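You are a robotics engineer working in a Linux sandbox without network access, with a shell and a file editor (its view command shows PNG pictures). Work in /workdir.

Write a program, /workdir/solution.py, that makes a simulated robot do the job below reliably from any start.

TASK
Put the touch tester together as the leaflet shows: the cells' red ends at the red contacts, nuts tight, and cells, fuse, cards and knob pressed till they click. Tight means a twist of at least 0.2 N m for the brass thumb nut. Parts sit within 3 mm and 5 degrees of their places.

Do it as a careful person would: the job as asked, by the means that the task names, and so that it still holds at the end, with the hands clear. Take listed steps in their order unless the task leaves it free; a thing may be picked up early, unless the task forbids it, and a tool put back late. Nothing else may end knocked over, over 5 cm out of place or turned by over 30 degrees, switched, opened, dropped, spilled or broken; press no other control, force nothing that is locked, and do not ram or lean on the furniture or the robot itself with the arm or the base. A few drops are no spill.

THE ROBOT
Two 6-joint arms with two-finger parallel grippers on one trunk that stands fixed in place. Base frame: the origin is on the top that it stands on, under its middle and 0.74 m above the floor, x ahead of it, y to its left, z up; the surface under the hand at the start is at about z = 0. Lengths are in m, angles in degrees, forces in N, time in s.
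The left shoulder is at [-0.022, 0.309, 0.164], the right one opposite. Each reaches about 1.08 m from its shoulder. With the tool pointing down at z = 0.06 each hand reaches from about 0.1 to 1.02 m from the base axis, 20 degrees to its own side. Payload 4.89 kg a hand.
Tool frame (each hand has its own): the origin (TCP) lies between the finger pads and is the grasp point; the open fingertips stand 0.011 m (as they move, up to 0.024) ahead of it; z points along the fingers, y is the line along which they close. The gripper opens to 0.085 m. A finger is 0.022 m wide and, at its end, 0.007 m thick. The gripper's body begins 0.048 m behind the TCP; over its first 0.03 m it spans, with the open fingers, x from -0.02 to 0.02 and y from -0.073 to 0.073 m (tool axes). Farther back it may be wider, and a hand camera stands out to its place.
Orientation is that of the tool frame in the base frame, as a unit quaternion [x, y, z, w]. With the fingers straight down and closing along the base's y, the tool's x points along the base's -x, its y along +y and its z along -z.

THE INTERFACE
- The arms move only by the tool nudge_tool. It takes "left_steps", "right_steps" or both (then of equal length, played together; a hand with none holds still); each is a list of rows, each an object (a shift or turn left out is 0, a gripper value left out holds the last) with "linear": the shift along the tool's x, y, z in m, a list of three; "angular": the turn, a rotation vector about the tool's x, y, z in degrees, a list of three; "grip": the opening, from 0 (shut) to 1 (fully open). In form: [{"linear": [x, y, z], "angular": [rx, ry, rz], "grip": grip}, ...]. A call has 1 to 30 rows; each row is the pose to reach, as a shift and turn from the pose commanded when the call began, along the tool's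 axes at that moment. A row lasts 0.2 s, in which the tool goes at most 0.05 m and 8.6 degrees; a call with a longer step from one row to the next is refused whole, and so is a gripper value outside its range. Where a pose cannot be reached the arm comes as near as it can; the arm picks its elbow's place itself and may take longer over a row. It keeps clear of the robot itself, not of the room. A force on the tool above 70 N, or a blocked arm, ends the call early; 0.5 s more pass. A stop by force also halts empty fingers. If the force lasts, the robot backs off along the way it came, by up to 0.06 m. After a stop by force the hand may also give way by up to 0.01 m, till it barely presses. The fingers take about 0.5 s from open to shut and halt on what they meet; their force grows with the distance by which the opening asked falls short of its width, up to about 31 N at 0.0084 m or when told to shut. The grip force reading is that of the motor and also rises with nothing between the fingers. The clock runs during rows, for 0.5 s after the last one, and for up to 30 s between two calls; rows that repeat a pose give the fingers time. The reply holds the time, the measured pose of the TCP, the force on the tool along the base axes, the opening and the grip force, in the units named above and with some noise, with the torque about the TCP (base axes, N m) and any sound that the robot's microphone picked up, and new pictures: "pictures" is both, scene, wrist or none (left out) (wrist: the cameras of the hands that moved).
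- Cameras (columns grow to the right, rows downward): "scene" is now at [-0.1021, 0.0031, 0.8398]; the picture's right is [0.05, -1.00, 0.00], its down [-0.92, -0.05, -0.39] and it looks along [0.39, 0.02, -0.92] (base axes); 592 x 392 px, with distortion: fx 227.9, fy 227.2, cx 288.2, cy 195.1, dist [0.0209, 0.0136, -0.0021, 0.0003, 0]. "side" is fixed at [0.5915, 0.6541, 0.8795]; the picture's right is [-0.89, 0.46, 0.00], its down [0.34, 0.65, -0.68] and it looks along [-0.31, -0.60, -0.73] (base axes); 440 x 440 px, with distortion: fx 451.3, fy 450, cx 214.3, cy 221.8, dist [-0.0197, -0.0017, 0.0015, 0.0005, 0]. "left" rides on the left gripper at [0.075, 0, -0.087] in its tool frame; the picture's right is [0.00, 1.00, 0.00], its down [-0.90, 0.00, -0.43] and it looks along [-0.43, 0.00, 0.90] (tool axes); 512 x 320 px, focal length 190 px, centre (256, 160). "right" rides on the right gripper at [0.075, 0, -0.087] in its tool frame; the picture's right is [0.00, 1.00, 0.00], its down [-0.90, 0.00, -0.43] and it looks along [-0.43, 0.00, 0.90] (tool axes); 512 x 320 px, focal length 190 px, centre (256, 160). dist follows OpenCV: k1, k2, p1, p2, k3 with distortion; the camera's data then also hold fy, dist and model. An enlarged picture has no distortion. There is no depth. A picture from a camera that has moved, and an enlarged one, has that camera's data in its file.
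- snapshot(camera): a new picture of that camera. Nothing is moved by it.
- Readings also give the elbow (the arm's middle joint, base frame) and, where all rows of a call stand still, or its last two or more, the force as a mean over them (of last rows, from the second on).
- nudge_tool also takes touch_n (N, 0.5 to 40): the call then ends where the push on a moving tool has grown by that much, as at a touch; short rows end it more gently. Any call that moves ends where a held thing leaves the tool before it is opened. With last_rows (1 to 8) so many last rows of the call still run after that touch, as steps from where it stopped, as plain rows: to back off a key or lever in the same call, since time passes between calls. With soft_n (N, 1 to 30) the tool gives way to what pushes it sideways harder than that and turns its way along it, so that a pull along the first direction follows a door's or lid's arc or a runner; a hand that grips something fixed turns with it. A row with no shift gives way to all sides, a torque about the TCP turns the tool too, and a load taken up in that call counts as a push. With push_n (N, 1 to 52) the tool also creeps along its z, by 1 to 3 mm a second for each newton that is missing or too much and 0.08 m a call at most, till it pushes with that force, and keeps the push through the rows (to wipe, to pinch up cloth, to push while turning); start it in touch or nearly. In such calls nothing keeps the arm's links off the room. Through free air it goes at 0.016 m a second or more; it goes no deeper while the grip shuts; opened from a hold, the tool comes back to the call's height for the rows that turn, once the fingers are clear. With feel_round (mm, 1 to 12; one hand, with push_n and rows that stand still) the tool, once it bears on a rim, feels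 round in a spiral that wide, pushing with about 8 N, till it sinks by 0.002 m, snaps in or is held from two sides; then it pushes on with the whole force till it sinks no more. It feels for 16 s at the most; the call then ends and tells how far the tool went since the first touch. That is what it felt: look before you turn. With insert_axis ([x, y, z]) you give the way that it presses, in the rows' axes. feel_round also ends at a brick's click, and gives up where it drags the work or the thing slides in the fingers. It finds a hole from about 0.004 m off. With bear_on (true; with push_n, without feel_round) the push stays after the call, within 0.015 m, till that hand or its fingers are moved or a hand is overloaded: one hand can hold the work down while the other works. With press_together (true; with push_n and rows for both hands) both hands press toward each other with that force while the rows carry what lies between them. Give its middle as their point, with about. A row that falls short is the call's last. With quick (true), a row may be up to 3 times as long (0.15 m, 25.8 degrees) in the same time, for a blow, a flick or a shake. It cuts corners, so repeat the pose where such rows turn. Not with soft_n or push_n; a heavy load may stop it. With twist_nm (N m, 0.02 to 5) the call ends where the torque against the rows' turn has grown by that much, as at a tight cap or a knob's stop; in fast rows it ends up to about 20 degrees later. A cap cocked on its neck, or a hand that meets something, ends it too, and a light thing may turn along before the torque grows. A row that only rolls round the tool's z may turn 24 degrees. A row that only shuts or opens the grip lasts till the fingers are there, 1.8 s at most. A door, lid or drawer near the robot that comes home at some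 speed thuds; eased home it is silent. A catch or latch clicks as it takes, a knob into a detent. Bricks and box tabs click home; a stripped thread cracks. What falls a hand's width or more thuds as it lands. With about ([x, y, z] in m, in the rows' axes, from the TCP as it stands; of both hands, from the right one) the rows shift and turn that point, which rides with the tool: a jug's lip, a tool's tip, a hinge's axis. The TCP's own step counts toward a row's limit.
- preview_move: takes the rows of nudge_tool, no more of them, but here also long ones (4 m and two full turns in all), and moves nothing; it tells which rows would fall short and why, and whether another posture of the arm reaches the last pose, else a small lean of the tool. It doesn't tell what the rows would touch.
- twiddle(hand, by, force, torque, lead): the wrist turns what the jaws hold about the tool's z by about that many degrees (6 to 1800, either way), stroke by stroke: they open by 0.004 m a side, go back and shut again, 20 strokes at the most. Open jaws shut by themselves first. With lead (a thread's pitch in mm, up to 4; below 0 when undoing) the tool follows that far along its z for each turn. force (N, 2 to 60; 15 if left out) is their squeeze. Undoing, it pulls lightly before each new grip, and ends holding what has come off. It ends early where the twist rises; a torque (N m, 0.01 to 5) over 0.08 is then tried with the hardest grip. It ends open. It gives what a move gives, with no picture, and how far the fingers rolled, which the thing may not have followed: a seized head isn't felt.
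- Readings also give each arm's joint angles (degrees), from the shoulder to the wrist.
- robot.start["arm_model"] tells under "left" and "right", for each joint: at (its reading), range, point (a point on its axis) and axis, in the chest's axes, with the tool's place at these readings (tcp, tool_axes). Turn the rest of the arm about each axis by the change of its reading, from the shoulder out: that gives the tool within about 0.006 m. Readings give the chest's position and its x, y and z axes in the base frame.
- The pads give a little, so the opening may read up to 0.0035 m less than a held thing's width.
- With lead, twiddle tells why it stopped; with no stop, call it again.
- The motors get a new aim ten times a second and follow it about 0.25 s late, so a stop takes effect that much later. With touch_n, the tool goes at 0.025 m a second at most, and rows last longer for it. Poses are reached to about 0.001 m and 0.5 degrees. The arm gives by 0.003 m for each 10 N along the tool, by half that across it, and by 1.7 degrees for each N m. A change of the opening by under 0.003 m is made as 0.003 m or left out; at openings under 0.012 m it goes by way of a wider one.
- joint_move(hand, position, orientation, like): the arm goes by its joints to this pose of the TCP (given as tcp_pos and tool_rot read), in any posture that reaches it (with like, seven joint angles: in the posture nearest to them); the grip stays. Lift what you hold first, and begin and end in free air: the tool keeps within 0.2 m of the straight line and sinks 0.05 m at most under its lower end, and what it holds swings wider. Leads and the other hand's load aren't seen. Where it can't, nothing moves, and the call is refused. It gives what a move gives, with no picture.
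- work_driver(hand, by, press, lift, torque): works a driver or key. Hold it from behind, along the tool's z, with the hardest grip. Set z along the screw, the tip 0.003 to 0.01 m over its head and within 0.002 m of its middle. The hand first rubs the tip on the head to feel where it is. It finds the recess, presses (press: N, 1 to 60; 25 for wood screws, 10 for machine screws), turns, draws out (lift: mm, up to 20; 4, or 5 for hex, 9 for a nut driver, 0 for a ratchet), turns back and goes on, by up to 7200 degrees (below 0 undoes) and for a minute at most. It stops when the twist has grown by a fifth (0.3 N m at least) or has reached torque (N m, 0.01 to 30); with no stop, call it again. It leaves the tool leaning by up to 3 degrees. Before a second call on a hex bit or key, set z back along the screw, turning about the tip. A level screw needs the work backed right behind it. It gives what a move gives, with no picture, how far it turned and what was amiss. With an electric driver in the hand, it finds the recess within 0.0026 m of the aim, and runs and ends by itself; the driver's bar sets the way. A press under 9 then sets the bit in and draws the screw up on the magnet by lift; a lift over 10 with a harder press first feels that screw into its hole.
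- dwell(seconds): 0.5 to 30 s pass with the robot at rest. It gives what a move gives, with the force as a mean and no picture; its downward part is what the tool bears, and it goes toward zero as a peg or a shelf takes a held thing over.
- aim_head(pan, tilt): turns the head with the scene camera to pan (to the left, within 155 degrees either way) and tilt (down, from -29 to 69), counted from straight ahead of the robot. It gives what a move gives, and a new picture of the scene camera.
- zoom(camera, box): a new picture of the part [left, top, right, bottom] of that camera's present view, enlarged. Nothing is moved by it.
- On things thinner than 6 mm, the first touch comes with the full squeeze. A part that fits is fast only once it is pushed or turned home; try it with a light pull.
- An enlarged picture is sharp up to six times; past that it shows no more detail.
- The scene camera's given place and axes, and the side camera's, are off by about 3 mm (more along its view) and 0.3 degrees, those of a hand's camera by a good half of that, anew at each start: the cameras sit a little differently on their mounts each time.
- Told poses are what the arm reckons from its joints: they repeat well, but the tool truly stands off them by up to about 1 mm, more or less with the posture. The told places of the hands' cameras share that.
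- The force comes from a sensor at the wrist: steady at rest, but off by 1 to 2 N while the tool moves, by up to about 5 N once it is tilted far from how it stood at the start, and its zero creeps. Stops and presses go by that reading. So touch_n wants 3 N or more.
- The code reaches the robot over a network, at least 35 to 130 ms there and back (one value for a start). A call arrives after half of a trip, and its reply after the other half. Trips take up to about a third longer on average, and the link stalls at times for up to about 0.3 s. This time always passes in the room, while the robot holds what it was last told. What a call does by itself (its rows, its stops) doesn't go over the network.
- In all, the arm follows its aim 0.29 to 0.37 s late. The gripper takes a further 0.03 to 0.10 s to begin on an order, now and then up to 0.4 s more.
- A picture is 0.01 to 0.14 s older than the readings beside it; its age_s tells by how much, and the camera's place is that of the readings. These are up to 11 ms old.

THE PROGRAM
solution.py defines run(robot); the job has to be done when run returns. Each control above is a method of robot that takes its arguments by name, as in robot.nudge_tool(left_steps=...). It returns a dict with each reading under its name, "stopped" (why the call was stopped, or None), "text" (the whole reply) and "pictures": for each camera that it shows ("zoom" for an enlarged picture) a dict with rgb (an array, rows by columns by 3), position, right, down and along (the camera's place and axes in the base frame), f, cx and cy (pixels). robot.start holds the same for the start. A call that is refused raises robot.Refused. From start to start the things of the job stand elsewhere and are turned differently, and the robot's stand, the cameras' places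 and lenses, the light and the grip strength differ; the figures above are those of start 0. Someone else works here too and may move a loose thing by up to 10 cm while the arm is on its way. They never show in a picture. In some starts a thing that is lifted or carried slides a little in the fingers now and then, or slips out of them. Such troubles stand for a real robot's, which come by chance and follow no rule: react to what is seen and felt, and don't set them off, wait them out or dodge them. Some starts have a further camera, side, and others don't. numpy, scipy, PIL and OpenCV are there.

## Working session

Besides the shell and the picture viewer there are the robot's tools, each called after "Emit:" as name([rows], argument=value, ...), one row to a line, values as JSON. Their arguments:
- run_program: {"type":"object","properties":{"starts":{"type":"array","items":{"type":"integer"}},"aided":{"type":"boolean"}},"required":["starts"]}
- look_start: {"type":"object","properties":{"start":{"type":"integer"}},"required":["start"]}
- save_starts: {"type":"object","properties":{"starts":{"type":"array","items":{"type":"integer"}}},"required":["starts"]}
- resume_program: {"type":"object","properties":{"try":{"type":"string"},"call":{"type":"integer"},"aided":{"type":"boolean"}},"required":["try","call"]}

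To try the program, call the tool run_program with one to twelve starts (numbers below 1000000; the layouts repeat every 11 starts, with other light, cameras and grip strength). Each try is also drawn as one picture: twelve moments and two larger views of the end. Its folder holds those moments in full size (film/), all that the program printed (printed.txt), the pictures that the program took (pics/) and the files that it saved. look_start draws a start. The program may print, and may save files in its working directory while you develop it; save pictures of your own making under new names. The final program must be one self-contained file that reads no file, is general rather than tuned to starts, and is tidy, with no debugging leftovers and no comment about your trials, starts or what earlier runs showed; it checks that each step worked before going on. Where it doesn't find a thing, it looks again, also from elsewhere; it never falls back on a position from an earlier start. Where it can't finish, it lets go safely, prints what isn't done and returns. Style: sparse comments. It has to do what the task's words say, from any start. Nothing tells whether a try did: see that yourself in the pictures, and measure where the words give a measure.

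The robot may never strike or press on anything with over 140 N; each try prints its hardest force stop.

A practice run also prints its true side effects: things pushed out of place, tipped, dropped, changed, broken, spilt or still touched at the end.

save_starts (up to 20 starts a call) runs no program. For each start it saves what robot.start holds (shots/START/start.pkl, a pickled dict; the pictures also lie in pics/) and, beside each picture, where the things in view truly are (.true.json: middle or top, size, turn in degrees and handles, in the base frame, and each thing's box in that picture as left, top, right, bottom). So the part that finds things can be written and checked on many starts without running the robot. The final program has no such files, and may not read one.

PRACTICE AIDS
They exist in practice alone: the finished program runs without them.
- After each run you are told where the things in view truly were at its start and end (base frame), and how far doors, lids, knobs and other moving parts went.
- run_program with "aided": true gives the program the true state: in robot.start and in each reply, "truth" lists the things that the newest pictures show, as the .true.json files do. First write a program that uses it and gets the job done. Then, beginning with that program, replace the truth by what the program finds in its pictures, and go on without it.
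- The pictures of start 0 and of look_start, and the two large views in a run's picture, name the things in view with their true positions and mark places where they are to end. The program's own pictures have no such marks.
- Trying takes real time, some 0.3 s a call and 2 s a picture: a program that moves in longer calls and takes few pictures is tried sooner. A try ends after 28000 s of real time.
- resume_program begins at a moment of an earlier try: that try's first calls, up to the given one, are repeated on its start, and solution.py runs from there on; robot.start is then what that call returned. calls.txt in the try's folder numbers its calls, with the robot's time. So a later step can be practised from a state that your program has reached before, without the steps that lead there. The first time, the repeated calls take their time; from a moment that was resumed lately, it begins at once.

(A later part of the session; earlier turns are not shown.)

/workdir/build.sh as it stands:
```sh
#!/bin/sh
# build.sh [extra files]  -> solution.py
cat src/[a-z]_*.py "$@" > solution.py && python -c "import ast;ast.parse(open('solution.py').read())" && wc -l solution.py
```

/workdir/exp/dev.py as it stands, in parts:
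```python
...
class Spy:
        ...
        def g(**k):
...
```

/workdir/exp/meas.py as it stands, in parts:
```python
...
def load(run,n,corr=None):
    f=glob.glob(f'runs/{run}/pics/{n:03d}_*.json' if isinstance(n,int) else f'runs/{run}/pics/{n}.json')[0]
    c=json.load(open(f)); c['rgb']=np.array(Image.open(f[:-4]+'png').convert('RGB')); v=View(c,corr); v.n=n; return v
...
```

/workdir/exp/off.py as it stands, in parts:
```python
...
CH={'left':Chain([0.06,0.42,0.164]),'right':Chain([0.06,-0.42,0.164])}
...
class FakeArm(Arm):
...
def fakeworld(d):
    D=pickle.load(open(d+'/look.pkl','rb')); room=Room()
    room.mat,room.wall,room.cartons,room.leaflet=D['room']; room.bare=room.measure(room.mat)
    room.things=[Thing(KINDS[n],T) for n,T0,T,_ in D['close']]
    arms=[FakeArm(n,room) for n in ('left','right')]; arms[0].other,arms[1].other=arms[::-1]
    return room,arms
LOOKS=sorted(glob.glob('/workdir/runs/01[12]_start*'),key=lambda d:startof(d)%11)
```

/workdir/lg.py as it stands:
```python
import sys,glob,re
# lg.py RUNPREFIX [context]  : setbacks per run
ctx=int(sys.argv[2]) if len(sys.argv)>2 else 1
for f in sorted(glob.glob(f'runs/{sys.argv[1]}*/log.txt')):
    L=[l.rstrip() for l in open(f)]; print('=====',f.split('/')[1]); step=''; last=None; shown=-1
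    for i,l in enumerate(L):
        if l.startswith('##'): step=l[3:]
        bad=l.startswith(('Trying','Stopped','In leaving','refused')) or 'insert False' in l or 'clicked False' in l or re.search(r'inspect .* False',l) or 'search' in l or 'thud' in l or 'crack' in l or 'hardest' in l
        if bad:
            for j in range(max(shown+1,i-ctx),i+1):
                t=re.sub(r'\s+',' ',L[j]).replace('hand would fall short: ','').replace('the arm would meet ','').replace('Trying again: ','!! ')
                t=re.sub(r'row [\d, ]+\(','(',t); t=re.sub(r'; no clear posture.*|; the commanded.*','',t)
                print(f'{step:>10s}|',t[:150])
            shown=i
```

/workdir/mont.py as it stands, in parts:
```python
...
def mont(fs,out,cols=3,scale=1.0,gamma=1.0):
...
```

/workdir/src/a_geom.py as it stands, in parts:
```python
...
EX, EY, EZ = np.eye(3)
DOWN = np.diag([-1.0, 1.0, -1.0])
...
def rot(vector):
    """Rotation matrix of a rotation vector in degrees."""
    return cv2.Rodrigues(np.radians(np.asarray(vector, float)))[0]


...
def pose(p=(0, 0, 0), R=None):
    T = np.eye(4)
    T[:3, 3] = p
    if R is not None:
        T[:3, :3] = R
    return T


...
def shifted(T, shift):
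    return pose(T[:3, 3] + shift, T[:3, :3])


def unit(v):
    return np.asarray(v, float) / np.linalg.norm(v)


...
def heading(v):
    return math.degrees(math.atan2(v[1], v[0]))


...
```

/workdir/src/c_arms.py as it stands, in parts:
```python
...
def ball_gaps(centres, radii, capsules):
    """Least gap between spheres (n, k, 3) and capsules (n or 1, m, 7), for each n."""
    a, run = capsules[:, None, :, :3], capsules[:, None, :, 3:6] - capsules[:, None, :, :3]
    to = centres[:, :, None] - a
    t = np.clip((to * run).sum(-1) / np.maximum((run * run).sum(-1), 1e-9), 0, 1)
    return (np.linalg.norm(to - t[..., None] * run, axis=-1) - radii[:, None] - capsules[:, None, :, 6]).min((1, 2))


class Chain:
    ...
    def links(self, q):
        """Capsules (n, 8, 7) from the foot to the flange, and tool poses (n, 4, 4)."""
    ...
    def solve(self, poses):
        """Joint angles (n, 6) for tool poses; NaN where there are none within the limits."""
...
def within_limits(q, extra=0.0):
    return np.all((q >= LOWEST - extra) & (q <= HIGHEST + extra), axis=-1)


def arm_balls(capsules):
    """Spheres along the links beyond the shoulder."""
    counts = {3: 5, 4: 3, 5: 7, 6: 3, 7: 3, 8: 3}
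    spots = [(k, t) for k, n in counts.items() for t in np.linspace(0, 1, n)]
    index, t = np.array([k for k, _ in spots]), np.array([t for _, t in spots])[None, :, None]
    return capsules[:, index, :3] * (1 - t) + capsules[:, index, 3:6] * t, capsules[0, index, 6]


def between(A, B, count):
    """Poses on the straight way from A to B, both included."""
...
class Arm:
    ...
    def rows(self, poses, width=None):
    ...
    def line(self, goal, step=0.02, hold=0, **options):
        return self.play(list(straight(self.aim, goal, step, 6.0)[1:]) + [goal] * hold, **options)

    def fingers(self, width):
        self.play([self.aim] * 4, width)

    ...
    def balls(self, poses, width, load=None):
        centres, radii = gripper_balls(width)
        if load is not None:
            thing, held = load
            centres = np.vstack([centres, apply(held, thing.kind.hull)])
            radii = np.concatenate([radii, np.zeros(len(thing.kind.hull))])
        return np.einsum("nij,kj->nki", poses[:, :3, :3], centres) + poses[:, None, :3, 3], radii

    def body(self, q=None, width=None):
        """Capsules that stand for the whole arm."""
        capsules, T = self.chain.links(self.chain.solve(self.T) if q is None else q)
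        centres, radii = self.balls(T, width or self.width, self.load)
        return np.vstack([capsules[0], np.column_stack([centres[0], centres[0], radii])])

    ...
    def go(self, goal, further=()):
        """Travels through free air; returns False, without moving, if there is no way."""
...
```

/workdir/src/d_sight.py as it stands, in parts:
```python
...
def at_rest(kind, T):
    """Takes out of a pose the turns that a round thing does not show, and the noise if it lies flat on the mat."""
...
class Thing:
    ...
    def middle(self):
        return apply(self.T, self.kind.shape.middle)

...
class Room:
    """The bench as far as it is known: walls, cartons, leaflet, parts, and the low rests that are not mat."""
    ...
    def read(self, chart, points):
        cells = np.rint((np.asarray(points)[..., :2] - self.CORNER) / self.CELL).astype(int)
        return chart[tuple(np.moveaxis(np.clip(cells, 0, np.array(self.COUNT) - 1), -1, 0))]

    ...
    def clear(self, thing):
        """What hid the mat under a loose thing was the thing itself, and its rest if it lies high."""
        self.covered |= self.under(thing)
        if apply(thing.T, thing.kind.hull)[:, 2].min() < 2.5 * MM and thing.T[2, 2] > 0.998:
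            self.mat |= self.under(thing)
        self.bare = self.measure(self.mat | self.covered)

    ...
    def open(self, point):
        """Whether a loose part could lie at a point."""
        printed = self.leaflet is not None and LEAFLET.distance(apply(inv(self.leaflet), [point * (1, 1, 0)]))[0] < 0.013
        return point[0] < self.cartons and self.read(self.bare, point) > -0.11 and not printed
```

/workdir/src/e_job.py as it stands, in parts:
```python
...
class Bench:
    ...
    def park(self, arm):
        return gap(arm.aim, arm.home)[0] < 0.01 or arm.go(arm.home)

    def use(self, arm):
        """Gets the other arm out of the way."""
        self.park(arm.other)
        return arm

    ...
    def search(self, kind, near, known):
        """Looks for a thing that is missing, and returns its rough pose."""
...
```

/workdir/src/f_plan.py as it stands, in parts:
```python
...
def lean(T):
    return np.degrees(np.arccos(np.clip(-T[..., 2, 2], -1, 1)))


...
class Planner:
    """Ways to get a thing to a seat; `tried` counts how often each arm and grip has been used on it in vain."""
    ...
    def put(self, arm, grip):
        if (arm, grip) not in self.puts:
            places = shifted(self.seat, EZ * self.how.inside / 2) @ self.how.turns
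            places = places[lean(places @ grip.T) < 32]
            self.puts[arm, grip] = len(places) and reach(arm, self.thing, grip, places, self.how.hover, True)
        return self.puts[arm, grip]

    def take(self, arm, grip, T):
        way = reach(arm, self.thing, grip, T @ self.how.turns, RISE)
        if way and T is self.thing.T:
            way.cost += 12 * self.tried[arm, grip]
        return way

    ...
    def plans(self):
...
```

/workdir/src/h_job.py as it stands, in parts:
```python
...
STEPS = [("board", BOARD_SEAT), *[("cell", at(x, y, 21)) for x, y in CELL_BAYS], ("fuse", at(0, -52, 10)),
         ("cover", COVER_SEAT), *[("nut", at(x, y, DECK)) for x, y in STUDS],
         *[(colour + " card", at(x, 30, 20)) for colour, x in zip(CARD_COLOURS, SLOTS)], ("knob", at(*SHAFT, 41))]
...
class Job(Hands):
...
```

```bash
cd /workdir && ls runs | tail -8 && python lg.py 028 1 | cut -c1-190 | head -90; cat exp/off.py; cat exp/q1.py
```

```text
024_start12
025_start12
026_start12
027_start12
028_start0
028_start1
028_start2
028_start3
===== 028_start0
    3 fuse| ## 3 fuse
    3 fuse|  [212] inspect fuse left False [510.1 253.2 23.3] [ 6.8 115.9 113.3] err ?
    3 fuse|  [276] search fuse [ 154.8 -264.7 16.7] [174.2 -29.7 6.8]
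    3 fuse|  [282] inspect fuse right True [ 157.8 -265.4 19.9] [176.4 -35.6 0. ] err [-0.2 0.6 -0.1]
    3 fuse| !! the fingers met something beside the fuse.
    3 fuse|  [298] inspect fuse right True [ 157.8 -266.1 19.9] [ -35.2 -176.5 -0. ] err [-0.2 -0.1 -0.1]
    3 fuse| !! the fingers met something beside the fuse.
    3 fuse|  [314] inspect fuse right True [ 158.1 -266.1 19.9] [-176.5 35.1 0. ] err [ 0.1 -0.1 -0.1]
    3 fuse| !! the fingers met something beside the fuse.
    3 fuse|  [330] inspect fuse right True [ 157.8 -265.9 19.9] [-176.6 34.8 0. ] err [-0.2 0.1 -0.1]
    3 fuse| !! the fingers met something beside the fuse.
   4 cover| preview: right (row 1: the other arm; short by 0.007 m and 1.0 degrees; another posture of the arm reaches the l
   4 cover| !! there is no way to the cover.
     6 nut| preview: right (row 25: the other arm; short by 0.006 m and 1.0 degrees; another posture of the arm reaches the last
     6 nut| !! there is no way to the nut.
     6 nut| preview: right (row 25: the other arm; short by 0.006 m and 1.0 degrees; another posture of the arm reaches the last
     6 nut| !! there is no way to the nut.
     6 nut|  [579] inspect nut left True [262.3 337.8 0. ] [-0. 0. 5.5] err [ 0.3 -0.2 0. ]
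     6 nut| !! the nut did not come between the pads.
     6 nut|  [597] inspect nut left False [261.9 337.6 0. ] [ 0. 0. -9.5] err [ 4.9 89.6 0. ]
     6 nut|  [609] search nut [257.5 248.5 0. ] [ 0. -0. -0.8]
   11 knob| preview: right (row 27: the other arm; short by 0.015 m and 0.0 degrees
   11 knob| !! there is no way to the knob.
   11 knob| preview: right (row 27: the other arm; short by 0.015 m and 0.0 degrees
   11 knob| !! there is no way to the knob.
===== 028_start1
   0 board|  [109] inspect board left True [ 42.1 -214.6 10.7] [ 1. -7.6 -2.7] err [-0.3 0.1 0.4]
   0 board| !! there is no way to the board.
   0 board|  [132] inspect board left True [ 42.2 -213.1 10.4] [ 0.8 -7.5 -2.7] err [-0.1 1.7 0.2]
   0 board| !! there is no way to the board.
   0 board|  [155] inspect board left True [ 42.1 -214.7 10.4] [ 1.1 -7.6 -2.7] err [-0.3 0.1 0.2]
   0 board| !! there is no way to the board.
   0 board|  [178] inspect board left True [ 42.2 -214.6 10.9] [ 1.3 -7.7 -2.7] err [-0.2 0. 0.6]
   0 board| !! there is no way to the board.
   0 board|  [201] inspect board left True [ 42.3 -214.6 10.5] [ 0.9 -7.6 -2.6] err [-0.1 0.2 0.3]
   0 board| !! there is no way to the board.
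   0 board|  [224] inspect board left True [ 42.3 -214.6 10.5] [ 1. -7.6 -2.7] err [-0. 0.1 0.2]
   0 board| !! there is no way to the board.
   0 board|  [247] inspect board left True [ 42.3 -214.6 10.4] [ 1. -7.6 -2.7] err [-0.1 0.1 0.2]
   0 board| !! there is no way to the board.
   0 board|  [271] inspect board left True [ 42.4 -214.6 10.4] [ 0.8 -7.5 -2.6] err [0.1 0.2 0.1]
   0 board| !! there is no way to the board.
   0 board|  [295] inspect board left True [ 42.2 -213.4 10.5] [ 0.5 -7.6 -2.5] err [-0.1 1.5 0.3]
   0 board| !! there is no way to the board.
   0 board| Stopped: the board could not be fitted. Not fitted: board, cell, cell, fuse, cover, nut, nut, red card, blue card, yellow card, white card, knob.
===== 028_start2
   11 knob|  [636] inspect knob right True [198. 440. 0.] [ 0. 0. -0.6] err [-1. -1. 0.]
   11 knob| !! there is no way to the knob.
   11 knob|  [654] inspect knob right True [198. 440.3 0. ] [ 0. 0. -0.1] err [-1. -0.7 0. ]
   11 knob| !! there is no way to the knob.
   11 knob|  [672] inspect knob right True [198.1 440.4 0. ] [ 0. 0. -0.2] err [-0.9 -0.6 0. ]
   11 knob| !! there is no way to the knob.
   11 knob|  [691] inspect knob right True [198.2 440. 0. ] [ 0. 0. -0.5] err [-0.8 -1. 0. ]
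   11 knob| !! there is no way to the knob.
===== 028_start3
   0 board|  [125] gauge 0.63 slide [ 0.8 0. -0.1] [-0.2 0.2 -0.3] err [-0.3 0.2 0.6]
   0 board|  [130] insert False feel False [-0.2 0.6 51.7] F [-1.1 0.9 -1.1]
     5 nut|  [370] inspect nut right True [219.9 448.5 0. ] [ 0. -0. -7.1] err [-0.1 -0.5 0. ]
     5 nut| !! there is no way to the nut.
     5 nut|  [387] inspect nut right True [220. 448.5 0. ] [ 0. -0. -7.1] err [-0. -0.5 0. ]
     5 nut| !! there is no way to the nut.
     6 nut|  [486] gauge 0.74 slide [ 1.1 -0. 1.2] [ 0.1 1.4 -0.2] err [-0.3 0.3 -0.6]
     6 nut|  [491] insert False feel False [-0. 0.4 30.2] F [-1.3 0. -0.6]
10 white card|  [694] gauge 0.67 slide [0. 0.1 0.6] [-0.3 -0.7 0.1] err [1. 0.7 0.2]
10 white card|  [699] insert False feel False [ 0.5 -0.2 55. ] F [-0.7 0.2 -0.8]
import pickle,glob,sys,json,os,time
import numpy as np, cv2
src=''.join(open(f).read() for f in sorted(glob.glob('/workdir/src/[a-z]_*.py')))
exec(compile(src,'src','exec'))
def loadsurvey(d):
    log,truth=pickle.load(open(d+'/survey.pkl','rb'))
    views=[]
    for e in log:
        t=e['told']
        v=View(dict(rgb=e['rgb'],f=e['f'],cx=e['c'][0],cy=e['c'][1],position=t[:3,3],right=t[:3,0],down=t[:3,1],along=t[:3,2]))
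        v.T=e['T']; v.tool=e['tool']; v.hand=e['hand']; v.poses=e['poses']; v.width=e['width']
        v.screens=[(gripper_shape(v.width),v.tool)]
        views.append(v)
    if len(views)>12:
        out=[]
        for k in range(0,len(views),4):
            a,b,c,d=views[k:k+4]
            rgb=np.vstack([np.hstack([a.rgb,b.rgb]),np.hstack([c.rgb,d.rgb])[80:]]); t=a.told
            v=View(dict(rgb=rgb,f=a.f,cx=a.centre[0],cy=a.centre[1],position=t[:3,3],right=t[:3,0],down=t[:3,1],along=t[:3,2]))
            for n in 'T tool hand poses width screens'.split(): setattr(v,n,getattr(a,n))
            out.append(v)
        views=out
    return views
def truth(s):
    sys.path.insert(0,'/workdir')
    from truths import things
    out=[]
    for k in (s%11,s%11+11):
        if k<20:
            for t in things(k):
                if not any(t['name']==o['name'] and np.allclose(t['centre'],o['centre'],atol=0.01) for o in out): out.append(t)
    return out
RUNS=sorted(d for d in glob.glob('/workdir/runs/0[01]*_start*') if os.path.exists(d+'/survey.pkl') and '008' not in d)
def startof(d): return int(d.split('start')[-1])
CH={'left':Chain([0.06,0.42,0.164]),'right':Chain([0.06,-0.42,0.164])}
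def prep(views):
    mats={h:mat_colour([v for v in views if v.hand==h] or views) for h in CH}
    for v in views:
        caps={h:CH[h].links(CH[h].solve(v.poses[h]))[0][0] for h in CH}
        v.bars=np.vstack([STAND]+[c[:7] if h==v.hand else c for h,c in caps.items()])
        paint(v,mats[v.hand])
    return views
TN={'cover':'tester cover','chassis':'touch tester chassis','board':'main board','cell':'cell','nut':'brass thumb nut','knob':'round knob','fuse':'fuse'}
def truthof(tr,name): return [t for t in tr if t['name']==TN.get(name,name.replace(' card',' model card'))]
PAL={GREY:(70,70,70),MAT:(0,110,110),RED:(255,0,0),ORANGE:(255,130,0),YELLOW:(255,255,0),GREEN:(0,255,0),BLUE:(0,0,255),PURPLE:(200,0,255),WHITE:(255,255,255)}
def labimg(v):
    im=np.zeros_like(v.rgb)
    for k,c in PAL.items(): im[v.labels==k]=c
    return im
def undump(e):
    t=e['told']
    v=View(dict(rgb=e['rgb'],f=e['f'],cx=e['c'][0],cy=e['c'][1],position=t[:3,3],right=t[:3,0],down=t[:3,1],along=t[:3,2]))
    v.T=e['T']; v.tool=e['tool']; v.bars=e['bars']; v.labels=e['labels']
    v.screens=[(Shape(hiding=[c*1000 for c in cs]),T) for cs,T in e['screens']]
    return v
def overlay(v,items,gain=1.3):
    im=np.clip(v.rgb*gain,0,255).astype(np.uint8).copy()
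    for shape,T in items:
        _,_,p,_=edge_samples(v,shape,T,3.0)
        for x,y in v.project(apply(T,p)): im[min(int(y),im.shape[0]-1),min(int(x),im.shape[1]-1)]=(255,0,255)
    return im
def show(ims,cols=3,scale=1.0,out='v/m.png'):
    from PIL import Image
    sys.path.insert(0,'/workdir')
    from mont import mont
    mont([Image.fromarray(i) for i in ims],out,cols,scale)
class FakeArm(Arm):
    def __init__(self,name,room):
        self.name,self.room,self.chain=name,room,CH[name]; self.load=None; self.width=85; room.feet.append(self.chain.base)
        self.T=pose(np.array([0.4,-0.52,0.35])*self.chain.flip,DOWN); self.aim=self.T.copy(); self.home=self.T.copy(); self.at_home=self.body()
def fakeworld(d):
    D=pickle.load(open(d+'/look.pkl','rb')); room=Room()
    room.mat,room.wall,room.cartons,room.leaflet=D['room']; room.bare=room.measure(room.mat)
    room.things=[Thing(KINDS[n],T) for n,T0,T,_ in D['close']]
    arms=[FakeArm(n,room) for n in ('left','right')]; arms[0].other,arms[1].other=arms[::-1]
    return room,arms
LOOKS=sorted(glob.glob('/workdir/runs/01[12]_start*'),key=lambda d:startof(d)%11)
exec(open('/workdir/exp/off.py').read())
SEATS=[('board',BOARD_SEAT),('cell',at(-52,-52,21)),('cell',at(52,-52,21)),('fuse',at(0,-52,10.3)),('cover',COVER_SEAT),('nut',at(-88,-20,39)),('nut',at(88,-20,39))]+[(c+' card',at(x,30,17.7)) for c,x in zip(CARD_COLOURS,SLOTS)]+[('knob',at(60,30,41))]
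def normal(t):
    n=t.kind.name
    if n=='cell':
        x=t.T[:3,0]; y=unit(np.cross(EZ,x)); t.T=pose(t.T[:3,3],np.column_stack([x,y,np.cross(x,y)]))
    if n in('nut','knob'): t.T=pose(t.T[:3,3])
for d in LOOKS[int(sys.argv[1])::2]:
    room,arms=fakeworld(d); ch=[t for t in room.things if t.kind.name=='chassis'][0]; done=[]
    print('L',startof(d)%11,'chassis',ch.T[:2,3].round(2),round(heading(ch.T[:3,0])))
    for name,seat in SEATS:
        t=[t for t in room.things if t.kind.name==name and t not in done][0]; normal(t); f=fitting(t); S=ch.T@seat; t0=time.time()
        plans=Planner(arms,t,S,0.055).plans()
        if plans:
            p=plans[0]; x=''
            if p.meeting:
                room.things.remove(t); m=next(meetings(p.arm,inv(p.grip.T),p.meeting),None); room.things.append(t)
                x='pass '+('NO MEETING' if m is None else f'{m[1][:3,3].round(2)} {lean(m[0]):.0f}/{lean(m[1]):.0f}')
            if p.staging: x=f'stage {p.put.part[:2,3].round(2)}'
            if p.cost>45 or x or time.time()-t0>6: print(f'   {name:10s} {t.middle[:2].round(2)} {p.arm.name:5s} c{p.cost:.0f} w{p.grip.width} take {p.take.cost:.0f}/{lean(p.take.T):.0f}deg +{p.take.opening-p.grip.width:.0f} put {p.put.cost:.0f}/{lean(p.put.T):.0f}deg {x} {time.time()-t0:.1f}s')
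        else: print(f'   {name:10s} {t.middle[:2].round(2)} NONE {time.time()-t0:.1f}s')
        t.T=S; done.append(t)
```

```bash
cd /workdir && ls runs/028_start1 runs/028_start2 && grep -v "^  \[" runs/028_start1/log.txt | head -20; sed -n 1,30p runs/028_start2/log.txt | cut -c1-200
```

```text
runs/028_start1:
calls.txt
film
film.png
log.txt
pics
printed.txt
solution.py

runs/028_start2:
calls.txt
film
film.png
log.txt
pics
printed.txt
s1.st
s10.st
s11.st
s12.st
s2.st
s3.st
s4.st
s5.st
s6.st
s7.st
s8.st
s9.st
solution.py
 [90] inspect chassis left True [215.9   6.8   0. ] [  0.    0.  -17.9] err [-2.1  0.8 -0.3]
## 0 board
 [98] inspect board right True [  42.2 -214.6   10.9] [-0.2 -7.6 -2.2] err [-0.1  0.5  0.7]
preview: left hand would fall short: row 8 (row 8: the arm would meet the other arm; short by 0.002 m and 4.0 degrees; no clear posture reaches the last pose from here; 
preview: left hand would fall short: row 8 (row 8: the arm would meet the other arm; short by 0.002 m and 4.0 degrees; no clear posture reaches the last pose from here; 
 [109] inspect board left True [  42.1 -214.6   10.7] [ 1.  -7.6 -2.7] err [-0.3  0.1  0.4]
Trying again: there is no way to the board.
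 [121] inspect board right True [  42.3 -213.9   10.9] [ 1.2 -7.6 -2.6] err [-0.1  0.8  0.6]
preview: left hand would fall short: row 8 (row 8: the arm would meet the other arm; short by 0.002 m and 4.0 degrees; no clear posture reaches the last pose from here; 
preview: left hand would fall short: row 8 (row 8: the arm would meet the other arm; short by 0.002 m and 4.0 degrees; no clear posture reaches the last pose from here; 
 [132] inspect board left True [  42.2 -213.1   10.4] [ 0.8 -7.5 -2.7] err [-0.1  1.7  0.2]
Trying again: there is no way to the board.
 [144] inspect board right True [  42.3 -213.9   11. ] [ 0.9 -7.7 -2.5] err [-0.1  0.9  0.8]
preview: left hand would fall short: row 8 (row 8: the arm would meet the other arm; short by 0.002 m and 4.0 degrees; no clear posture reaches the last pose from here; 
preview: left hand would fall short: row 8 (row 8: the arm would meet the other arm; short by 0.002 m and 4.0 degrees; no clear posture reaches the last pose from here; 
 [155] inspect board left True [  42.1 -214.7   10.4] [ 1.1 -7.6 -2.7] err [-0.3  0.1  0.2]
Trying again: there is no way to the board.
 [167] inspect board right True [  42.2 -213.8   11.1] [ 1.3 -7.6 -2.6] err [-0.2  0.8  0.9]
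preview: left hand would fall short: row 8 (row 8: the arm would meet the other arm; short by 0.002 m and 4.0 degrees; no clear posture reaches the last pose from here; 
preview: left hand would fall short: row 8 (row 8: the arm would meet the other arm; short by 0.002 m and 4.0 degrees; no clear posture reaches the last pose from here; 
 [90] inspect chassis left True [307.8  58.    0. ] [  0.    0.  -81.7] err [-0.2  0.  -0.3]
## 0 board
 [98] inspect board right True [  85.9 -173.8    8.4] [  3.5  -8.3 -83.6] err [0.5 1.  0.1]
 [107] took right w38.1/38.0 lean 15 c19
 [110] unit moved [-1.2  0.7 -0.3] [ 0.   0.  -0.1]
 [117] gauge 0.67 slide [ 0.8 -0.  -0.6] [ 0.1  0.3 -0.2] err [ 0.3 -0.   0.8]
 [121] insert True feel False [-0.4 -0.6  0.8] F [-0.6 -0.2  1.3] 
 [127] observe [-0.3 -0.2  0.6] [ 0.3  0.1 -0.1]
== s1 127
## 1 cell
 [133] inspect cell right True [ 160. -343.    9.] [-0.   0.  64.8] err [-0.2 -0.3  0. ]
 [143] took right w18/17.9 lean 33 c45
 [151] gauge 0.60 slide [0.4 0.  0.7] [-0.  -0.2 -0. ] err [-0.5  1.  -0.4]
  [155] nudge_tool | heard: snap
 [155] insert True feel False [ 0.1 -0.3  0.6] F [2.5 1.7 1.5] heard: snap
 [168] pressed right h -0.7 clicked True
== s2 168
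## 2 cell
 [175] inspect cell right True [ 254.4 -208.2    9. ] [  0.   -0.  116.3] err [ 0.6 -0.5  0. ]
 [184] took right w18/17.9 lean 0 c10
 [191] gauge 0.73 slide [-0.1  0.1  1.3] [-0.   0.1  0.1] err [ 0.3  0.4 -0.9]
 [195] insert True feel False [ 0.  -0.6  2.8] F [ 0.4  1.1 -3.8] 
  [205] nudge_tool | heard: snap
 [208] pressed right h -0.9 clicked True
== s3 208
## 3 fuse
 [214] inspect fuse right True [ 293.9 -142.5    2.3] [-73.6  66.4  73.6] err [-0.1 -0.6 -0.7]
 [223] inspect fuse left True [ 292.3 -142.2    2.3] [-73.5  66.5  73.5] err [-1.7 -0.3 -0.7]
 [232] took left w19/18.7 lean 0 c1
 [239] gauge 0.65 slide [ 0.5 -0.1 -2.6] [ -0.1 -10.4   0.5] err [-0.   0.1 -0. ]
```

View /workdir/start0/pics/000_side.png

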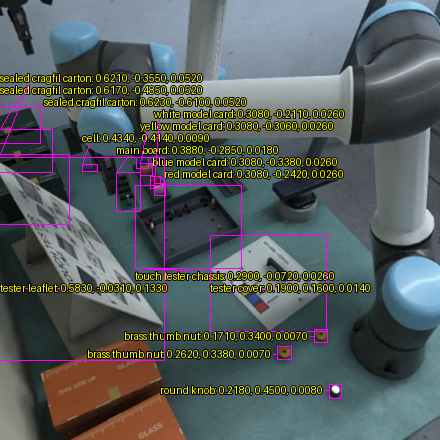

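```bash
cd /workdir && cat > exp/q2.py <<'E'
exec(open('/workdir/exp/off.py').read())
d=LOOKS[int(sys.argv[1])]; name=sys.argv[2]
room,arms=fakeworld(d); ch=[t for t in room.things if t.kind.name=='chassis'][0]
for t in room.things:
    t.T=at_rest(t.kind,t.T); room.clear(t)
seat=[s for n,s in STEPS if n==name][0]
for t in [t for t in room.things if t.kind.name==name]:
    print(name,t.middle.round(3),'chassis',ch.T[:2,3].round(2),round(heading(ch.T[:3,0])))
    P=Planner(arms,t,ch.T@seat,collections.Counter())
    t0=time.time()
    for p in P.plans()[:8]:
        print(p.arm.name,f'c{p.cost:.0f} w{p.grip.width} take {p.take.cost:.0f}/{lean(p.take.T):.0f} put {p.put.cost:.0f}/{lean(p.put.T):.0f}',p.staging,bool(p.meeting))
    print(time.time()-t0)
    for a in arms:
        ws=[(w.cost,g.width,round(lean(w.T)),g.centre[0],bool(P.put(a,g))) for g in P.how.grips if (w:=P.take(a,g,t.T))]
        print(a.name,[(round(w[0]),)+w[1:] for w in sorted(ws)[:8]])
E
python exp/q2.py 1 board
```

```text
board [ 0.04  -0.214  0.029] chassis [0.22 0.01] -18
left c28 w38.1 take 16/18 put 11/10 False False
left c38 w38.1 take 15/28 put 21/20 False False
left c62 w38.1 take 28/38 put 31/30 False False
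left c65 w38.1 take 28/38 put 34/30 False False
0.39415693283081055
left [(11, 38.1, 18, np.float64(-0.022), True), (15, 38.1, 28, np.float64(0.006), True), (16, 38.1, 18, np.float64(0.006), True), (17, 38.1, 28, np.float64(-0.022), True), (17, 38.1, 28, np.float64(-0.022), True), (23, 38.1, 18, np.float64(-0.022), True), (28, 38.1, 38, np.float64(0.006), True), (28, 38.1, 38, np.float64(0.006), True)]
right [(27, 38.1, 38, np.float64(-0.022), True), (28, 38.1, 46, np.float64(-0.022), False), (28, 38.1, 38, np.float64(-0.022), True), (29, 9.1, 21, np.float64(0.006), True), (30, 9.1, 30, np.float64(0.006), True), (30, 38.1, 46, np.float64(-0.022), False), (37, 38.1, 53, np.float64(-0.022), False)]
```

```bash
cd /workdir && cat > exp/e30.py <<'E'

import re
def run(robot):
    job = Job(robot); L, R = job.arms
    for arm in job.arms: arm.line(shifted(arm.aim, EZ * max(0.01, 0.36 - arm.aim[2, 3])), 0.04)
    for arm in sorted(job.arms, key=lambda a: abs(a.T[1, 3])): job.park(arm)
    seed = int(robot.start['left_tcp_pos'][0] * 1e4) + int(robot.start['right_tcp_pos'][1] * -1e4)
    rng = np.random.default_rng(seed); out = []
    def first(arm, rows):
        try: t = robot.preview_move(**{arm.name + '_steps': arm.rows(rows)})['text']
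        except robot.Refused as x: return None, str(x)
        m = re.search(r'\(row (\d+): ([^;)]*)', t)
        return (int(m[1]) - 1, m[2]) if m else (None, t)
    for arm in (L, R):
        job.use(arm)
        if not arm.go(pose(np.array([0.3, -0.1, 0.2]) * arm.chain.flip, DOWN)): print('no go'); continue
        for w in (85, 30):
            arm.fingers(w)
            n = 0
            while n < 90:
                p = np.array([rng.uniform(-0.02, 0.35), rng.uniform(0.2, 0.5), rng.uniform(0.01, 0.15)]) * arm.chain.flip
                G = pose(p, rot(rot(EZ * rng.uniform(0, 360)) @ EX * rng.uniform(0, 40)) @ DOWN @ rot(EZ * rng.uniform(-170, 170)))
                path = between(arm.aim, G, 30); q = arm.chain.solve(path)
                if not within_limits(q).all() or np.abs(np.diff(q, axis=0)).max() > 20: continue
                n += 1
                k, why = first(arm, path[1:])
                if k is None: out.append((arm.name, w, G, None, arm.other.T.copy(), arm.other.width)); continue
                if k == 0: continue
                fine = between(path[k], path[k + 1], 15)[1:]
                pre = between(arm.aim, path[k], 15)[1:]
                j, why = first(arm, list(pre) + list(fine))
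                if j is not None and j >= 15: out.append((arm.name, w, fine[j - 15], why, arm.other.T.copy(), arm.other.width))
    pickle.dump(out, open('oracle.pkl', 'wb')); print(len(out), collections.Counter(o[3] for o in out))
E
./build.sh exp/dev.py exp/e30.py
```

```text
2174 solution.py
```

Emit:
run_program(starts=[1,2], aided=true)

```text
start 1: the program ran to its end; ended at 111 s after 679 calls; force stops 0; side effects: none; picture: runs/029_start1/film.png
truly, at the start (base frame, m): touch tester chassis middle [0.218, 0.006, 0.026], turned -18.0 degrees; main board middle [0.04, -0.215, 0.028], turned -3.0 degrees; tester cover middle [0.218, 0.249, 0.014], turned -88.0 degrees; cell middle [0.288, -0.458, 0.009], turned -126.0 degrees; cell middle [0.345, -0.406, 0.009], turned 40.0 degrees; fuse middle [0.362, -0.248, 0.003], turned 127.0 degrees; brass thumb nut middle [0.288, 0.418, 0.007], turned -91.0 degrees; brass thumb nut middle [0.24, 0.515, 0.007], turned -4.0 degrees; round knob middle [0.349, 0.426, 0.008], turned -157.0 degrees; red model card middle [0.247, -0.183, 0.026], turned -87.0 degrees; blue model card middle [0.252, -0.278, 0.026], turned -87.0 degrees; yellow model card middle [0.25, -0.246, 0.026], turned -87.0 degrees; white model card middle [0.246, -0.151, 0.026], turned -87.0 degrees; tester leaflet middle [0.514, 0.012, 0.133], turned -104.0 degrees; sealed cragfil carton middle [0.567, -0.435, 0.052], turned -92.0 degrees; sealed cragfil carton middle [0.573, -0.56, 0.052], turned -88.0 degrees
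truly, at the end (base frame, m): touch tester chassis middle [0.218, 0.006, 0.026], turned -18.0 degrees; main board middle [0.04, -0.215, 0.028], turned -3.0 degrees; tester cover middle [0.218, 0.249, 0.014], turned -88.0 degrees; cell middle [0.288, -0.458, 0.009], turned -126.0 degrees; cell middle [0.345, -0.406, 0.009], turned 40.0 degrees; fuse middle [0.362, -0.248, 0.003], turned 127.0 degrees; brass thumb nut middle [0.288, 0.418, 0.007], turned -91.0 degrees; brass thumb nut middle [0.24, 0.515, 0.007], turned -4.0 degrees; round knob middle [0.349, 0.426, 0.008], turned -157.0 degrees; red model card middle [0.247, -0.183, 0.026], turned -87.0 degrees; blue model card middle [0.252, -0.278, 0.026], turned -87.0 degrees; yellow model card middle [0.25, -0.246, 0.026], turned -87.0 degrees; white model card middle [0.246, -0.151, 0.026], turned -87.0 degrees; slotted card holder middle [0.249, -0.215, 0.009], turned -87.0 degrees; tester leaflet middle [0.514, 0.012, 0.133], turned -104.0 degrees; ribbed board rest middle [0.087, -0.229, 0.007], turned -85.0 degrees
352 Counter({'the arm would meet the other arm': 283, None: 57, "the arm would meet the robot's body": 12})

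start 2: the program ran to its end; ended at 57 s after 683 calls; force stops 0; side effects: none; picture: runs/029_start2/film.png
truly, at the start (base frame, m): touch tester chassis middle [0.308, 0.058, 0.026], turned -82.0 degrees; main board middle [0.083, -0.174, 0.026], turned -84.0 degrees; tester cover middle [0.309, 0.31, 0.014], turned -7.0 degrees; cell middle [0.16, -0.343, 0.009], turned 65.0 degrees; cell middle [0.254, -0.208, 0.009], turned 116.0 degrees; fuse middle [0.293, -0.132, 0.003], turned -85.0 degrees; brass thumb nut middle [0.355, 0.555, 0.007], turned 74.0 degrees; brass thumb nut middle [0.376, 0.473, 0.007], turned 126.0 degrees; round knob middle [0.199, 0.441, 0.008], turned -107.0 degrees; red model card middle [0.387, -0.147, 0.026], turned -82.0 degrees; blue model card middle [0.401, -0.242, 0.026], turned -82.0 degrees; yellow model card middle [0.396, -0.21, 0.026], turned -82.0 degrees; white model card middle [0.382, -0.116, 0.026], turned -82.0 degrees; sealed ampelvo carton middle [0.611, 0.36, 0.051], turned -92.0 degrees; sealed cragfil carton middle [0.621, -0.255, 0.052], turned -89.0 degrees; sealed cragfil carton middle [0.617, -0.385, 0.052], turned -93.0 degrees
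truly, at the end (base frame, m): touch tester chassis middle [0.308, 0.058, 0.026], turned -82.0 degrees; main board middle [0.083, -0.174, 0.026], turned -84.0 degrees; tester cover middle [0.309, 0.31, 0.014], turned -7.0 degrees; cell middle [0.16, -0.343, 0.009], turned 65.0 degrees; cell middle [0.254, -0.208, 0.009], turned 116.0 degrees; fuse middle [0.293, -0.132, 0.003], turned -85.0 degrees; brass thumb nut middle [0.355, 0.555, 0.007], turned 74.0 degrees; brass thumb nut middle [0.376, 0.473, 0.007], turned 126.0 degrees; round knob middle [0.199, 0.441, 0.008], turned -107.0 degrees; red model card middle [0.387, -0.147, 0.026], turned -82.0 degrees; blue model card middle [0.401, -0.242, 0.026], turned -82.0 degrees; yellow model card middle [0.396, -0.21, 0.026], turned -82.0 degrees; white model card middle [0.382, -0.116, 0.026], turned -82.0 degrees; slotted card holder middle [0.392, -0.179, 0.009], turned -82.0 degrees; ribbed board rest middle [0.147, -0.169, 0.007], turned -109.0 degrees; cell rest middle [0.253, -0.325, 0.007], turned -90.0 degrees
349 Counter({'the arm would meet the other arm': 288, None: 53, "the arm would meet the robot's body": 8})
```

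```bash
cd /workdir && cat > exp/k9.py <<'E'
exec(open('/workdir/exp/off.py').read())
room=Room(); arms={n:FakeArm(n,room) for n in CH}
D=[o for d in ('029_start1','029_start2') for o in pickle.load(open(f'/workdir/runs/{d}/oracle.pkl','rb'))]
rows=[]
for name,w,T,why,OT,ow in D:
    a=arms[name]; o=arms['left' if name=='right' else 'right']; o.T=OT; o.width=ow
    q=a.chain.solve(T); caps,TT=a.chain.links(q); hand=a.balls(TT,w); limb=arm_balls(caps); P=o.body()
    C=np.concatenate([hand[0],limb[0]],1)[0]; Rr=np.concatenate([hand[1],limb[1]])
    G=np.array([[ball_gaps(C[None,i:i+1],Rr[i:i+1],P[None,j:j+1])[0] for j in range(9)]+[ball_gaps(C[None,i:i+1],Rr[i:i+1],P[None,9:])[0]] for i in range(len(C))])
    rows.append((why,G,len(hand[1])))
nh=rows[0][2]
grp=lambda i:'fing' if i<nh-5 else ['palm','body','body','cam','cam2'][i-nh+5] if i<nh else 'L%d'%([3]*5+[4]*3+[5]*7+[6]*3+[7]*3+[8]*3)[i-nh]
S=collections.defaultdict(list)
for why,G,_ in rows:
    if why and 'other' in why:
        i,j=np.unravel_index(G.argmin(),G.shape); S[grp(i),j].append(G.min()*1000)
for k,v in sorted(S.items(),key=lambda kv:-len(kv[1])): print(k,len(v),np.percentile(v,[0,10,50,90,100]).round())
print('ok',np.sort([G.min()*1000 for why,G,_ in rows if why is None])[:20].round())
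E
python exp/k9.py
```

```text
('fing', np.int64(2)) 236 [-6. -0.  7. 23. 41.]
('L7', np.int64(3)) 105 [-13.  -9.   7.  25.  37.]
('cam', np.int64(2)) 73 [-11.  -7.   3.  18.  23.]
('cam', np.int64(3)) 63 [-11.  -2.  14.  21.  27.]
('body', np.int64(2)) 35 [ 2. 11. 24. 37. 40.]
('L8', np.int64(3)) 35 [-9. -8. -5. 29. 36.]
('fing', np.int64(3)) 13 [14. 16. 21. 31. 34.]
('body', np.int64(3)) 4 [29. 29. 32. 36. 37.]
('L6', np.int64(3)) 4 [-9. -6. 11. 22. 23.]
('L8', np.int64(2)) 3 [10. 10. 10. 14. 15.]
ok [-2. -0.  5.  5.  7.  7.  9.  9.  9. 11. 12. 13. 13. 14. 15. 16. 16. 16.
 17. 18.]
```

```bash
cd /workdir && cat > exp/k10.py <<'E'
exec(open('/workdir/exp/off.py').read())
from scipy.optimize import least_squares
room=Room(); arms={n:FakeArm(n,room) for n in CH}
D=[o for d in ('029_start1','029_start2') for o in pickle.load(open(f'/workdir/runs/{d}/oracle.pkl','rb'))]
Cs=[];ok=[]
for name,w,T,why,OT,ow in D:
    if why and 'other' not in why: continue
    a=arms[name]; o=arms['left' if name=='right' else 'right']
    q=a.chain.solve(T); caps,TT=a.chain.links(q); hand=a.balls(TT,w); limb=arm_balls(caps)
    C=np.concatenate([hand[0],limb[0]],1)[0]; Rr=np.concatenate([hand[1],limb[1]])
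    P=o.chain.links(o.chain.solve(OT))[0][0]
    hub=o.chain.base; side=unit(P[2,3:6]-P[2,:3]); up=unit(P[3,3:6]-P[3,:3])
    Cs.append((C-hub)@np.column_stack([side,up,np.cross(side,up)*o.chain.flip[1]])); ok.append(why is None)
Cs=np.array(Cs); ok=np.array(ok); nh=len(hand[1])
g=np.array([0]*(nh-5)+[1,2,2,3,3]+[4]*15+[5]*3+[6]*3+[7]*3)
def gaps(x):
    caps=np.array([[x[0],0,0,x[1],0,0,x[2]],[x[3],x[4],0,x[3],0.425,0,x[5]],[0,0,0,0,-0.1,0,0.06]])
    return ball_gaps(Cs,Rr+x[6:][g],caps[None])
x0=np.array([0.038,0.158,0.06,0.138,0,0.052]+[0]*8)
def res(x):
    d=gaps(x); return np.concatenate([np.where(ok,np.minimum(d,0),d),(x-x0)*0.1])*1000
r=least_squares(res,x0+np.array([0,0,.01,0,0,.01]+[0]*8),loss='soft_l1',f_scale=3); print(r.x.round(3)); d=gaps(r.x)
print(np.percentile(d[~ok]*1000,[0,5,25,50,75,95,100]).round(), np.sort(d[ok]*1000)[:10].round())
for n in ('left','right'):
  for run in (0,1):
    idx=[i for i,o in enumerate([o for o in D if not(o[3] and 'other' not in o[3])]) if o[0]==n and (i>340)==run and not ok[i]]
    print(n,run,np.percentile(d[idx]*1000,[0,5,25,50,75,95,100]).round())
E
python exp/k10.py
```

```text
[ 0.038  0.118  0.078  0.137  0.     0.06   0.022 -0.     0.029  0.012
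 -0.     0.    -0.017 -0.013]
[-30. -14.  -3.   0.   3.   7.  16.] [-11.  -8.  -2.   1.   1.   2.   2.   4.   5.   6.]
left 0 [-25. -14.  -4.  -0.   3.   8.  11.]
left 1 [-30. -14.  -4.   0.   2.   8.  16.]
right 0 [-25. -10.  -3.   0.   3.   7.  11.]
right 1 [-23. -14.  -2.   0.   3.   7.  13.]
```

```bash
cd /workdir && awk '/## 3 fuse/,/## 4 cover/' runs/028_start0/log.txt | cut -c1-260; sed -n 283,295p runs/028_start0/calls.txt | cut -c1-220; ls runs/028_start0/pics | sed -n 1,400p | tr '\n' ' ' | cut -c1-3000
```

```text
## 3 fuse
 [212] inspect fuse left False [510.1 253.2  23.3] [  6.8 115.9 113.3] err ?
 [276] search fuse [ 154.8 -264.7   16.7] [174.2 -29.7   6.8]
 [282] inspect fuse right True [ 157.8 -265.4   19.9] [176.4 -35.6   0. ] err [-0.2  0.6 -0.1]
Trying again: the fingers met something beside the fuse.
 [298] inspect fuse right True [ 157.8 -266.1   19.9] [ -35.2 -176.5   -0. ] err [-0.2 -0.1 -0.1]
Trying again: the fingers met something beside the fuse.
 [314] inspect fuse right True [ 158.1 -266.1   19.9] [-176.5   35.1    0. ] err [ 0.1 -0.1 -0.1]
Trying again: the fingers met something beside the fuse.
 [330] inspect fuse right True [ 157.8 -265.9   19.9] [-176.6   34.8    0. ] err [-0.2  0.1 -0.1]
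Trying again: the fingers met something beside the fuse.
 [346] inspect fuse right True [ 158.2 -266.1   19.9] [-176.6   34.9    0. ] err [ 0.2 -0.1 -0.1]
 [355] took right w19/18.9 lean 52 c60
 [361] gauge 0.49 slide [-0.  -0.  -0.8] [ 0.1 -2.  -0. ] err [ 0.3 -0.2  0.3]
 [373] passed w5.3
 [380] gauge 0.58 slide [ 1.  -0.2 -0. ] [ 0.   0.5 -0.1] err [ 0.1  0.1 -0.7]
  [384] nudge_tool | heard: snap
 [384] insert True feel False [-0.1 -0.3  0.4] F [-0.7  2.8  9.8] heard: snap
 [397] pressed left h 0.8 clicked True
== s4 397
## 4 cover
283 356.0 s nudge_tool
284 356.1 s preview_move
285 360.4 s nudge_tool
286 360.4 s zoom
287 361.9 s nudge_tool
288 363.2 s nudge_tool
289 365.6 s nudge_tool
290 367.7 s nudge_tool
291 368.8 s dwell
292 369.8 s dwell
293 370.0 s preview_move
294 373.1 s nudge_tool
295 373.1 s zoom
000_left.json 000_left.png 000_right.json 000_right.png 000_scene.json 000_scene.png 000_side.json 000_side.png 010_zoom.json 010_zoom.png 011_zoom.json 011_zoom.png 015_zoom.json 015_zoom.png 016_zoom.json 016_zoom.png 019_zoom.json 019_zoom.png 024_zoom.json 024_zoom.png 025_zoom.json 025_zoom.png 029_zoom.json 029_zoom.png 030_zoom.json 030_zoom.png 033_zoom.json 033_zoom.png 039_zoom.json 039_zoom.png 040_zoom.json 040_zoom.png 041_zoom.json 041_zoom.png 042_zoom.json 042_zoom.png 045_zoom.json 045_zoom.png 046_zoom.json 046_zoom.png 047_zoom.json 047_zoom.png 048_zoom.json 048_zoom.png 053_zoom.json 053_zoom.png 054_zoom.json 054_zoom.png 055_zoom.json 055_zoom.png 056_zoom.json 056_zoom.png 059_zoom.json 059_zoom.png 060_zoom.json 060_zoom.png 061_zoom.json 061_zoom.png 062_zoom.json 062_zoom.png 070_zoom.json 070_zoom.png 071_zoom.json 071_zoom.png 072_zoom.json 072_zoom.png 073_zoom.json 073_zoom.png 076_zoom.json 076_zoom.png 077_zoom.json 077_zoom.png 078_zoom.json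 078_zoom.png 079_zoom.json 079_zoom.png 084_zoom.json 084_zoom.png 085_zoom.json 085_zoom.png 086_zoom.json 086_zoom.png 087_zoom.json 087_zoom.png 091_zoom.json 091_zoom.png 092_zoom.json 092_zoom.png 093_zoom.json 093_zoom.png 094_zoom.json 094_zoom.png 098_zoom.json 098_zoom.png 102_zoom.json 102_zoom.png 105_zoom.json 105_zoom.png 109_zoom.json 109_zoom.png 113_zoom.json 113_zoom.png 123_zoom.json 123_zoom.png 128_zoom.json 128_zoom.png 129_zoom.json 129_zoom.png 130_zoom.json 130_zoom.png 131_zoom.json 131_zoom.png 139_zoom.json 139_zoom.png 140_zoom.json 140_zoom.png 141_zoom.json 141_zoom.png 142_zoom.json 142_zoom.png 146_zoom.json 146_zoom.png 149_zoom.json 149_zoom.png 153_zoom.json 153_zoom.png 164_zoom.json 164_zoom.png 168_zoom.json 168_zoom.png 180_zoom.json 180_zoom.png 191_zoom.json 191_zoom.png 194_zoom.json 194_zoom.png 199_zoom.json 199_zoom.png 208_zoom.json 208_zoom.png 212_zoom.json 212_zoom.png 223_zoom.json 223_zoom.png 238_zoom.json 238_zoom.png 242_zoom.json 242_zoom.png 246_zoom.json 246_zoom.png 247_zoom.json 247_zoom.png 248_zoom.json 248_zoom.png 249_zoom.json 249_zoom.png 252_zoom.json 252_zoom.png 253_zoom.json 253_zoom.png 254_zoom.json 254_zoom.png 255_zoom.json 255_zoom.png 258_zoom.json 258_zoom.png 259_zoom.json 259_zoom.png 260_zoom.json 260_zoom.png 261_zoom.json 261_zoom.png 264_zoom.json 264_zoom.png 265_zoom.json 265_zoom.png 266_zoom.json 266_zoom.png 267_zoom.json 267_zoom.png 272_zoom.json 272_zoom.png 273_zoom.json 273_zoom.png 274_zoom.json 274_zoom.png 275_zoom.json 275_zoom.png 278_zoom.json 278_zoom.png 279_zoom.json 279_zoom.png 280_zoom.json 280_zoom.png 281_zoom.json 281_zoom.png 287_zoom.json 287_zoom.png 288_zoom.json 288_zoom.png 289_zoom.json 289_zoom.png 290_zoom.json 290_zoom.png 293_zoom.json 293_zoom.png 294_zoom.json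 294_zoom.png 295_zoom.json 295_zoom.png 296_zoom.json 296_zoom.png 300_zoom.json 300_zoom.png 301_zoom.json 301_zoom.png 302_zoom.json 302_zoom.png 303_zoom.json 303_zoom.png 306_zoom.json 306_zoom.png
```

```bash
cd /workdir && cat mont.py | head -30; grep -c zoom runs/028_start0/calls.txt; python - <<'E'
import glob
calls=[l.split() for l in open('/workdir/runs/028_start0/calls.txt')]
z=[int(c[0]) for c in calls if c[-1]=='zoom']
p=sorted(int(f.split('/')[-1][:3]) for f in glob.glob('/workdir/runs/028_start0/pics/*zoom.png'))
print(len(z),len(p),[(a,b) for a,b in zip(z,p) if 276<a<362])
E
```

```text
import sys,glob
from PIL import Image,ImageDraw
def mont(fs,out,cols=3,scale=1.0,gamma=1.0):
    ims=[Image.open(f).convert('RGB') if isinstance(f,str) else f for f in fs]
    w=int(max(i.width for i in ims)*scale);h=int(max(i.height for i in ims)*scale)
    W=Image.new('RGB',(w*min(cols,len(ims)),h*((len(ims)+cols-1)//cols)))
    for k,(f,im) in enumerate(zip(fs,ims)):
        if gamma!=1: im=im.point(lambda v:int(255*(v/255)**gamma))
        im=im.resize((int(im.width*scale),int(im.height*scale)),Image.LANCZOS)
        if isinstance(f,str): ImageDraw.Draw(im).text((2,2),f.split('/')[-1][:-4],fill=(255,255,0))
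        W.paste(im,((k%cols)*w,(k//cols)*h))
    W.save(out)
if __name__=='__main__':
    # mont.py RUN nums(comma/ranges) [cols scale gamma]
    run=sorted(glob.glob(f'runs/{int(sys.argv[1]):03d}_*'))[0] if '_' not in sys.argv[1] else 'runs/'+sys.argv[1]
    ns=[]
    for p in sys.argv[2].split(','):
        a=p.split('-'); ns+=list(range(int(a[0]),int(a[-1])+1))
    fs=[f for n in ns for f in sorted(glob.glob(f'{run}/pics/{n:03d}_*.png'))]
    a=sys.argv[3:]
    mont(fs,'v/m.png',int(a[0]) if a else 3,float(a[1]) if len(a)>1 else 1,float(a[2]) if len(a)>2 else 1)
239
239 239 [(279, 313), (282, 316), (286, 320), (295, 330), (298, 333), (302, 338), (311, 347), (314, 350), (318, 355), (327, 364), (330, 367), (334, 372), (343, 381), (346, 384), (350, 389), (361, 401)]
```

```bash
cd /workdir && cat > pic.py <<'E'
# pic.py RUN from to [cols scale gamma] : montage of the zoom pictures taken between two call numbers
import sys,glob
from mont import mont
run=glob.glob('/workdir/runs/'+sys.argv[1])[0]
calls=[l.split() for l in open(run+'/calls.txt')]
z=[int(c[0]) for c in calls if c[-1]=='zoom']
p=sorted(glob.glob(run+'/pics/*zoom.png'),key=lambda f:int(f.split('/')[-1].split('_')[0]))
fs=[(a,f) for a,f in zip(z,p) if int(sys.argv[2])<=a<=int(sys.argv[3])]
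print([a for a,_ in fs]); a=sys.argv[4:]
mont([f for _,f in fs],'/workdir/v/m.png',int(a[0]) if a else 3,float(a[1]) if len(a)>1 else 0.8,float(a[2]) if len(a)>2 else 0.8)
E
python pic.py 028_start0 279 302
```

```text
[279, 282, 286, 295, 298, 302]
```

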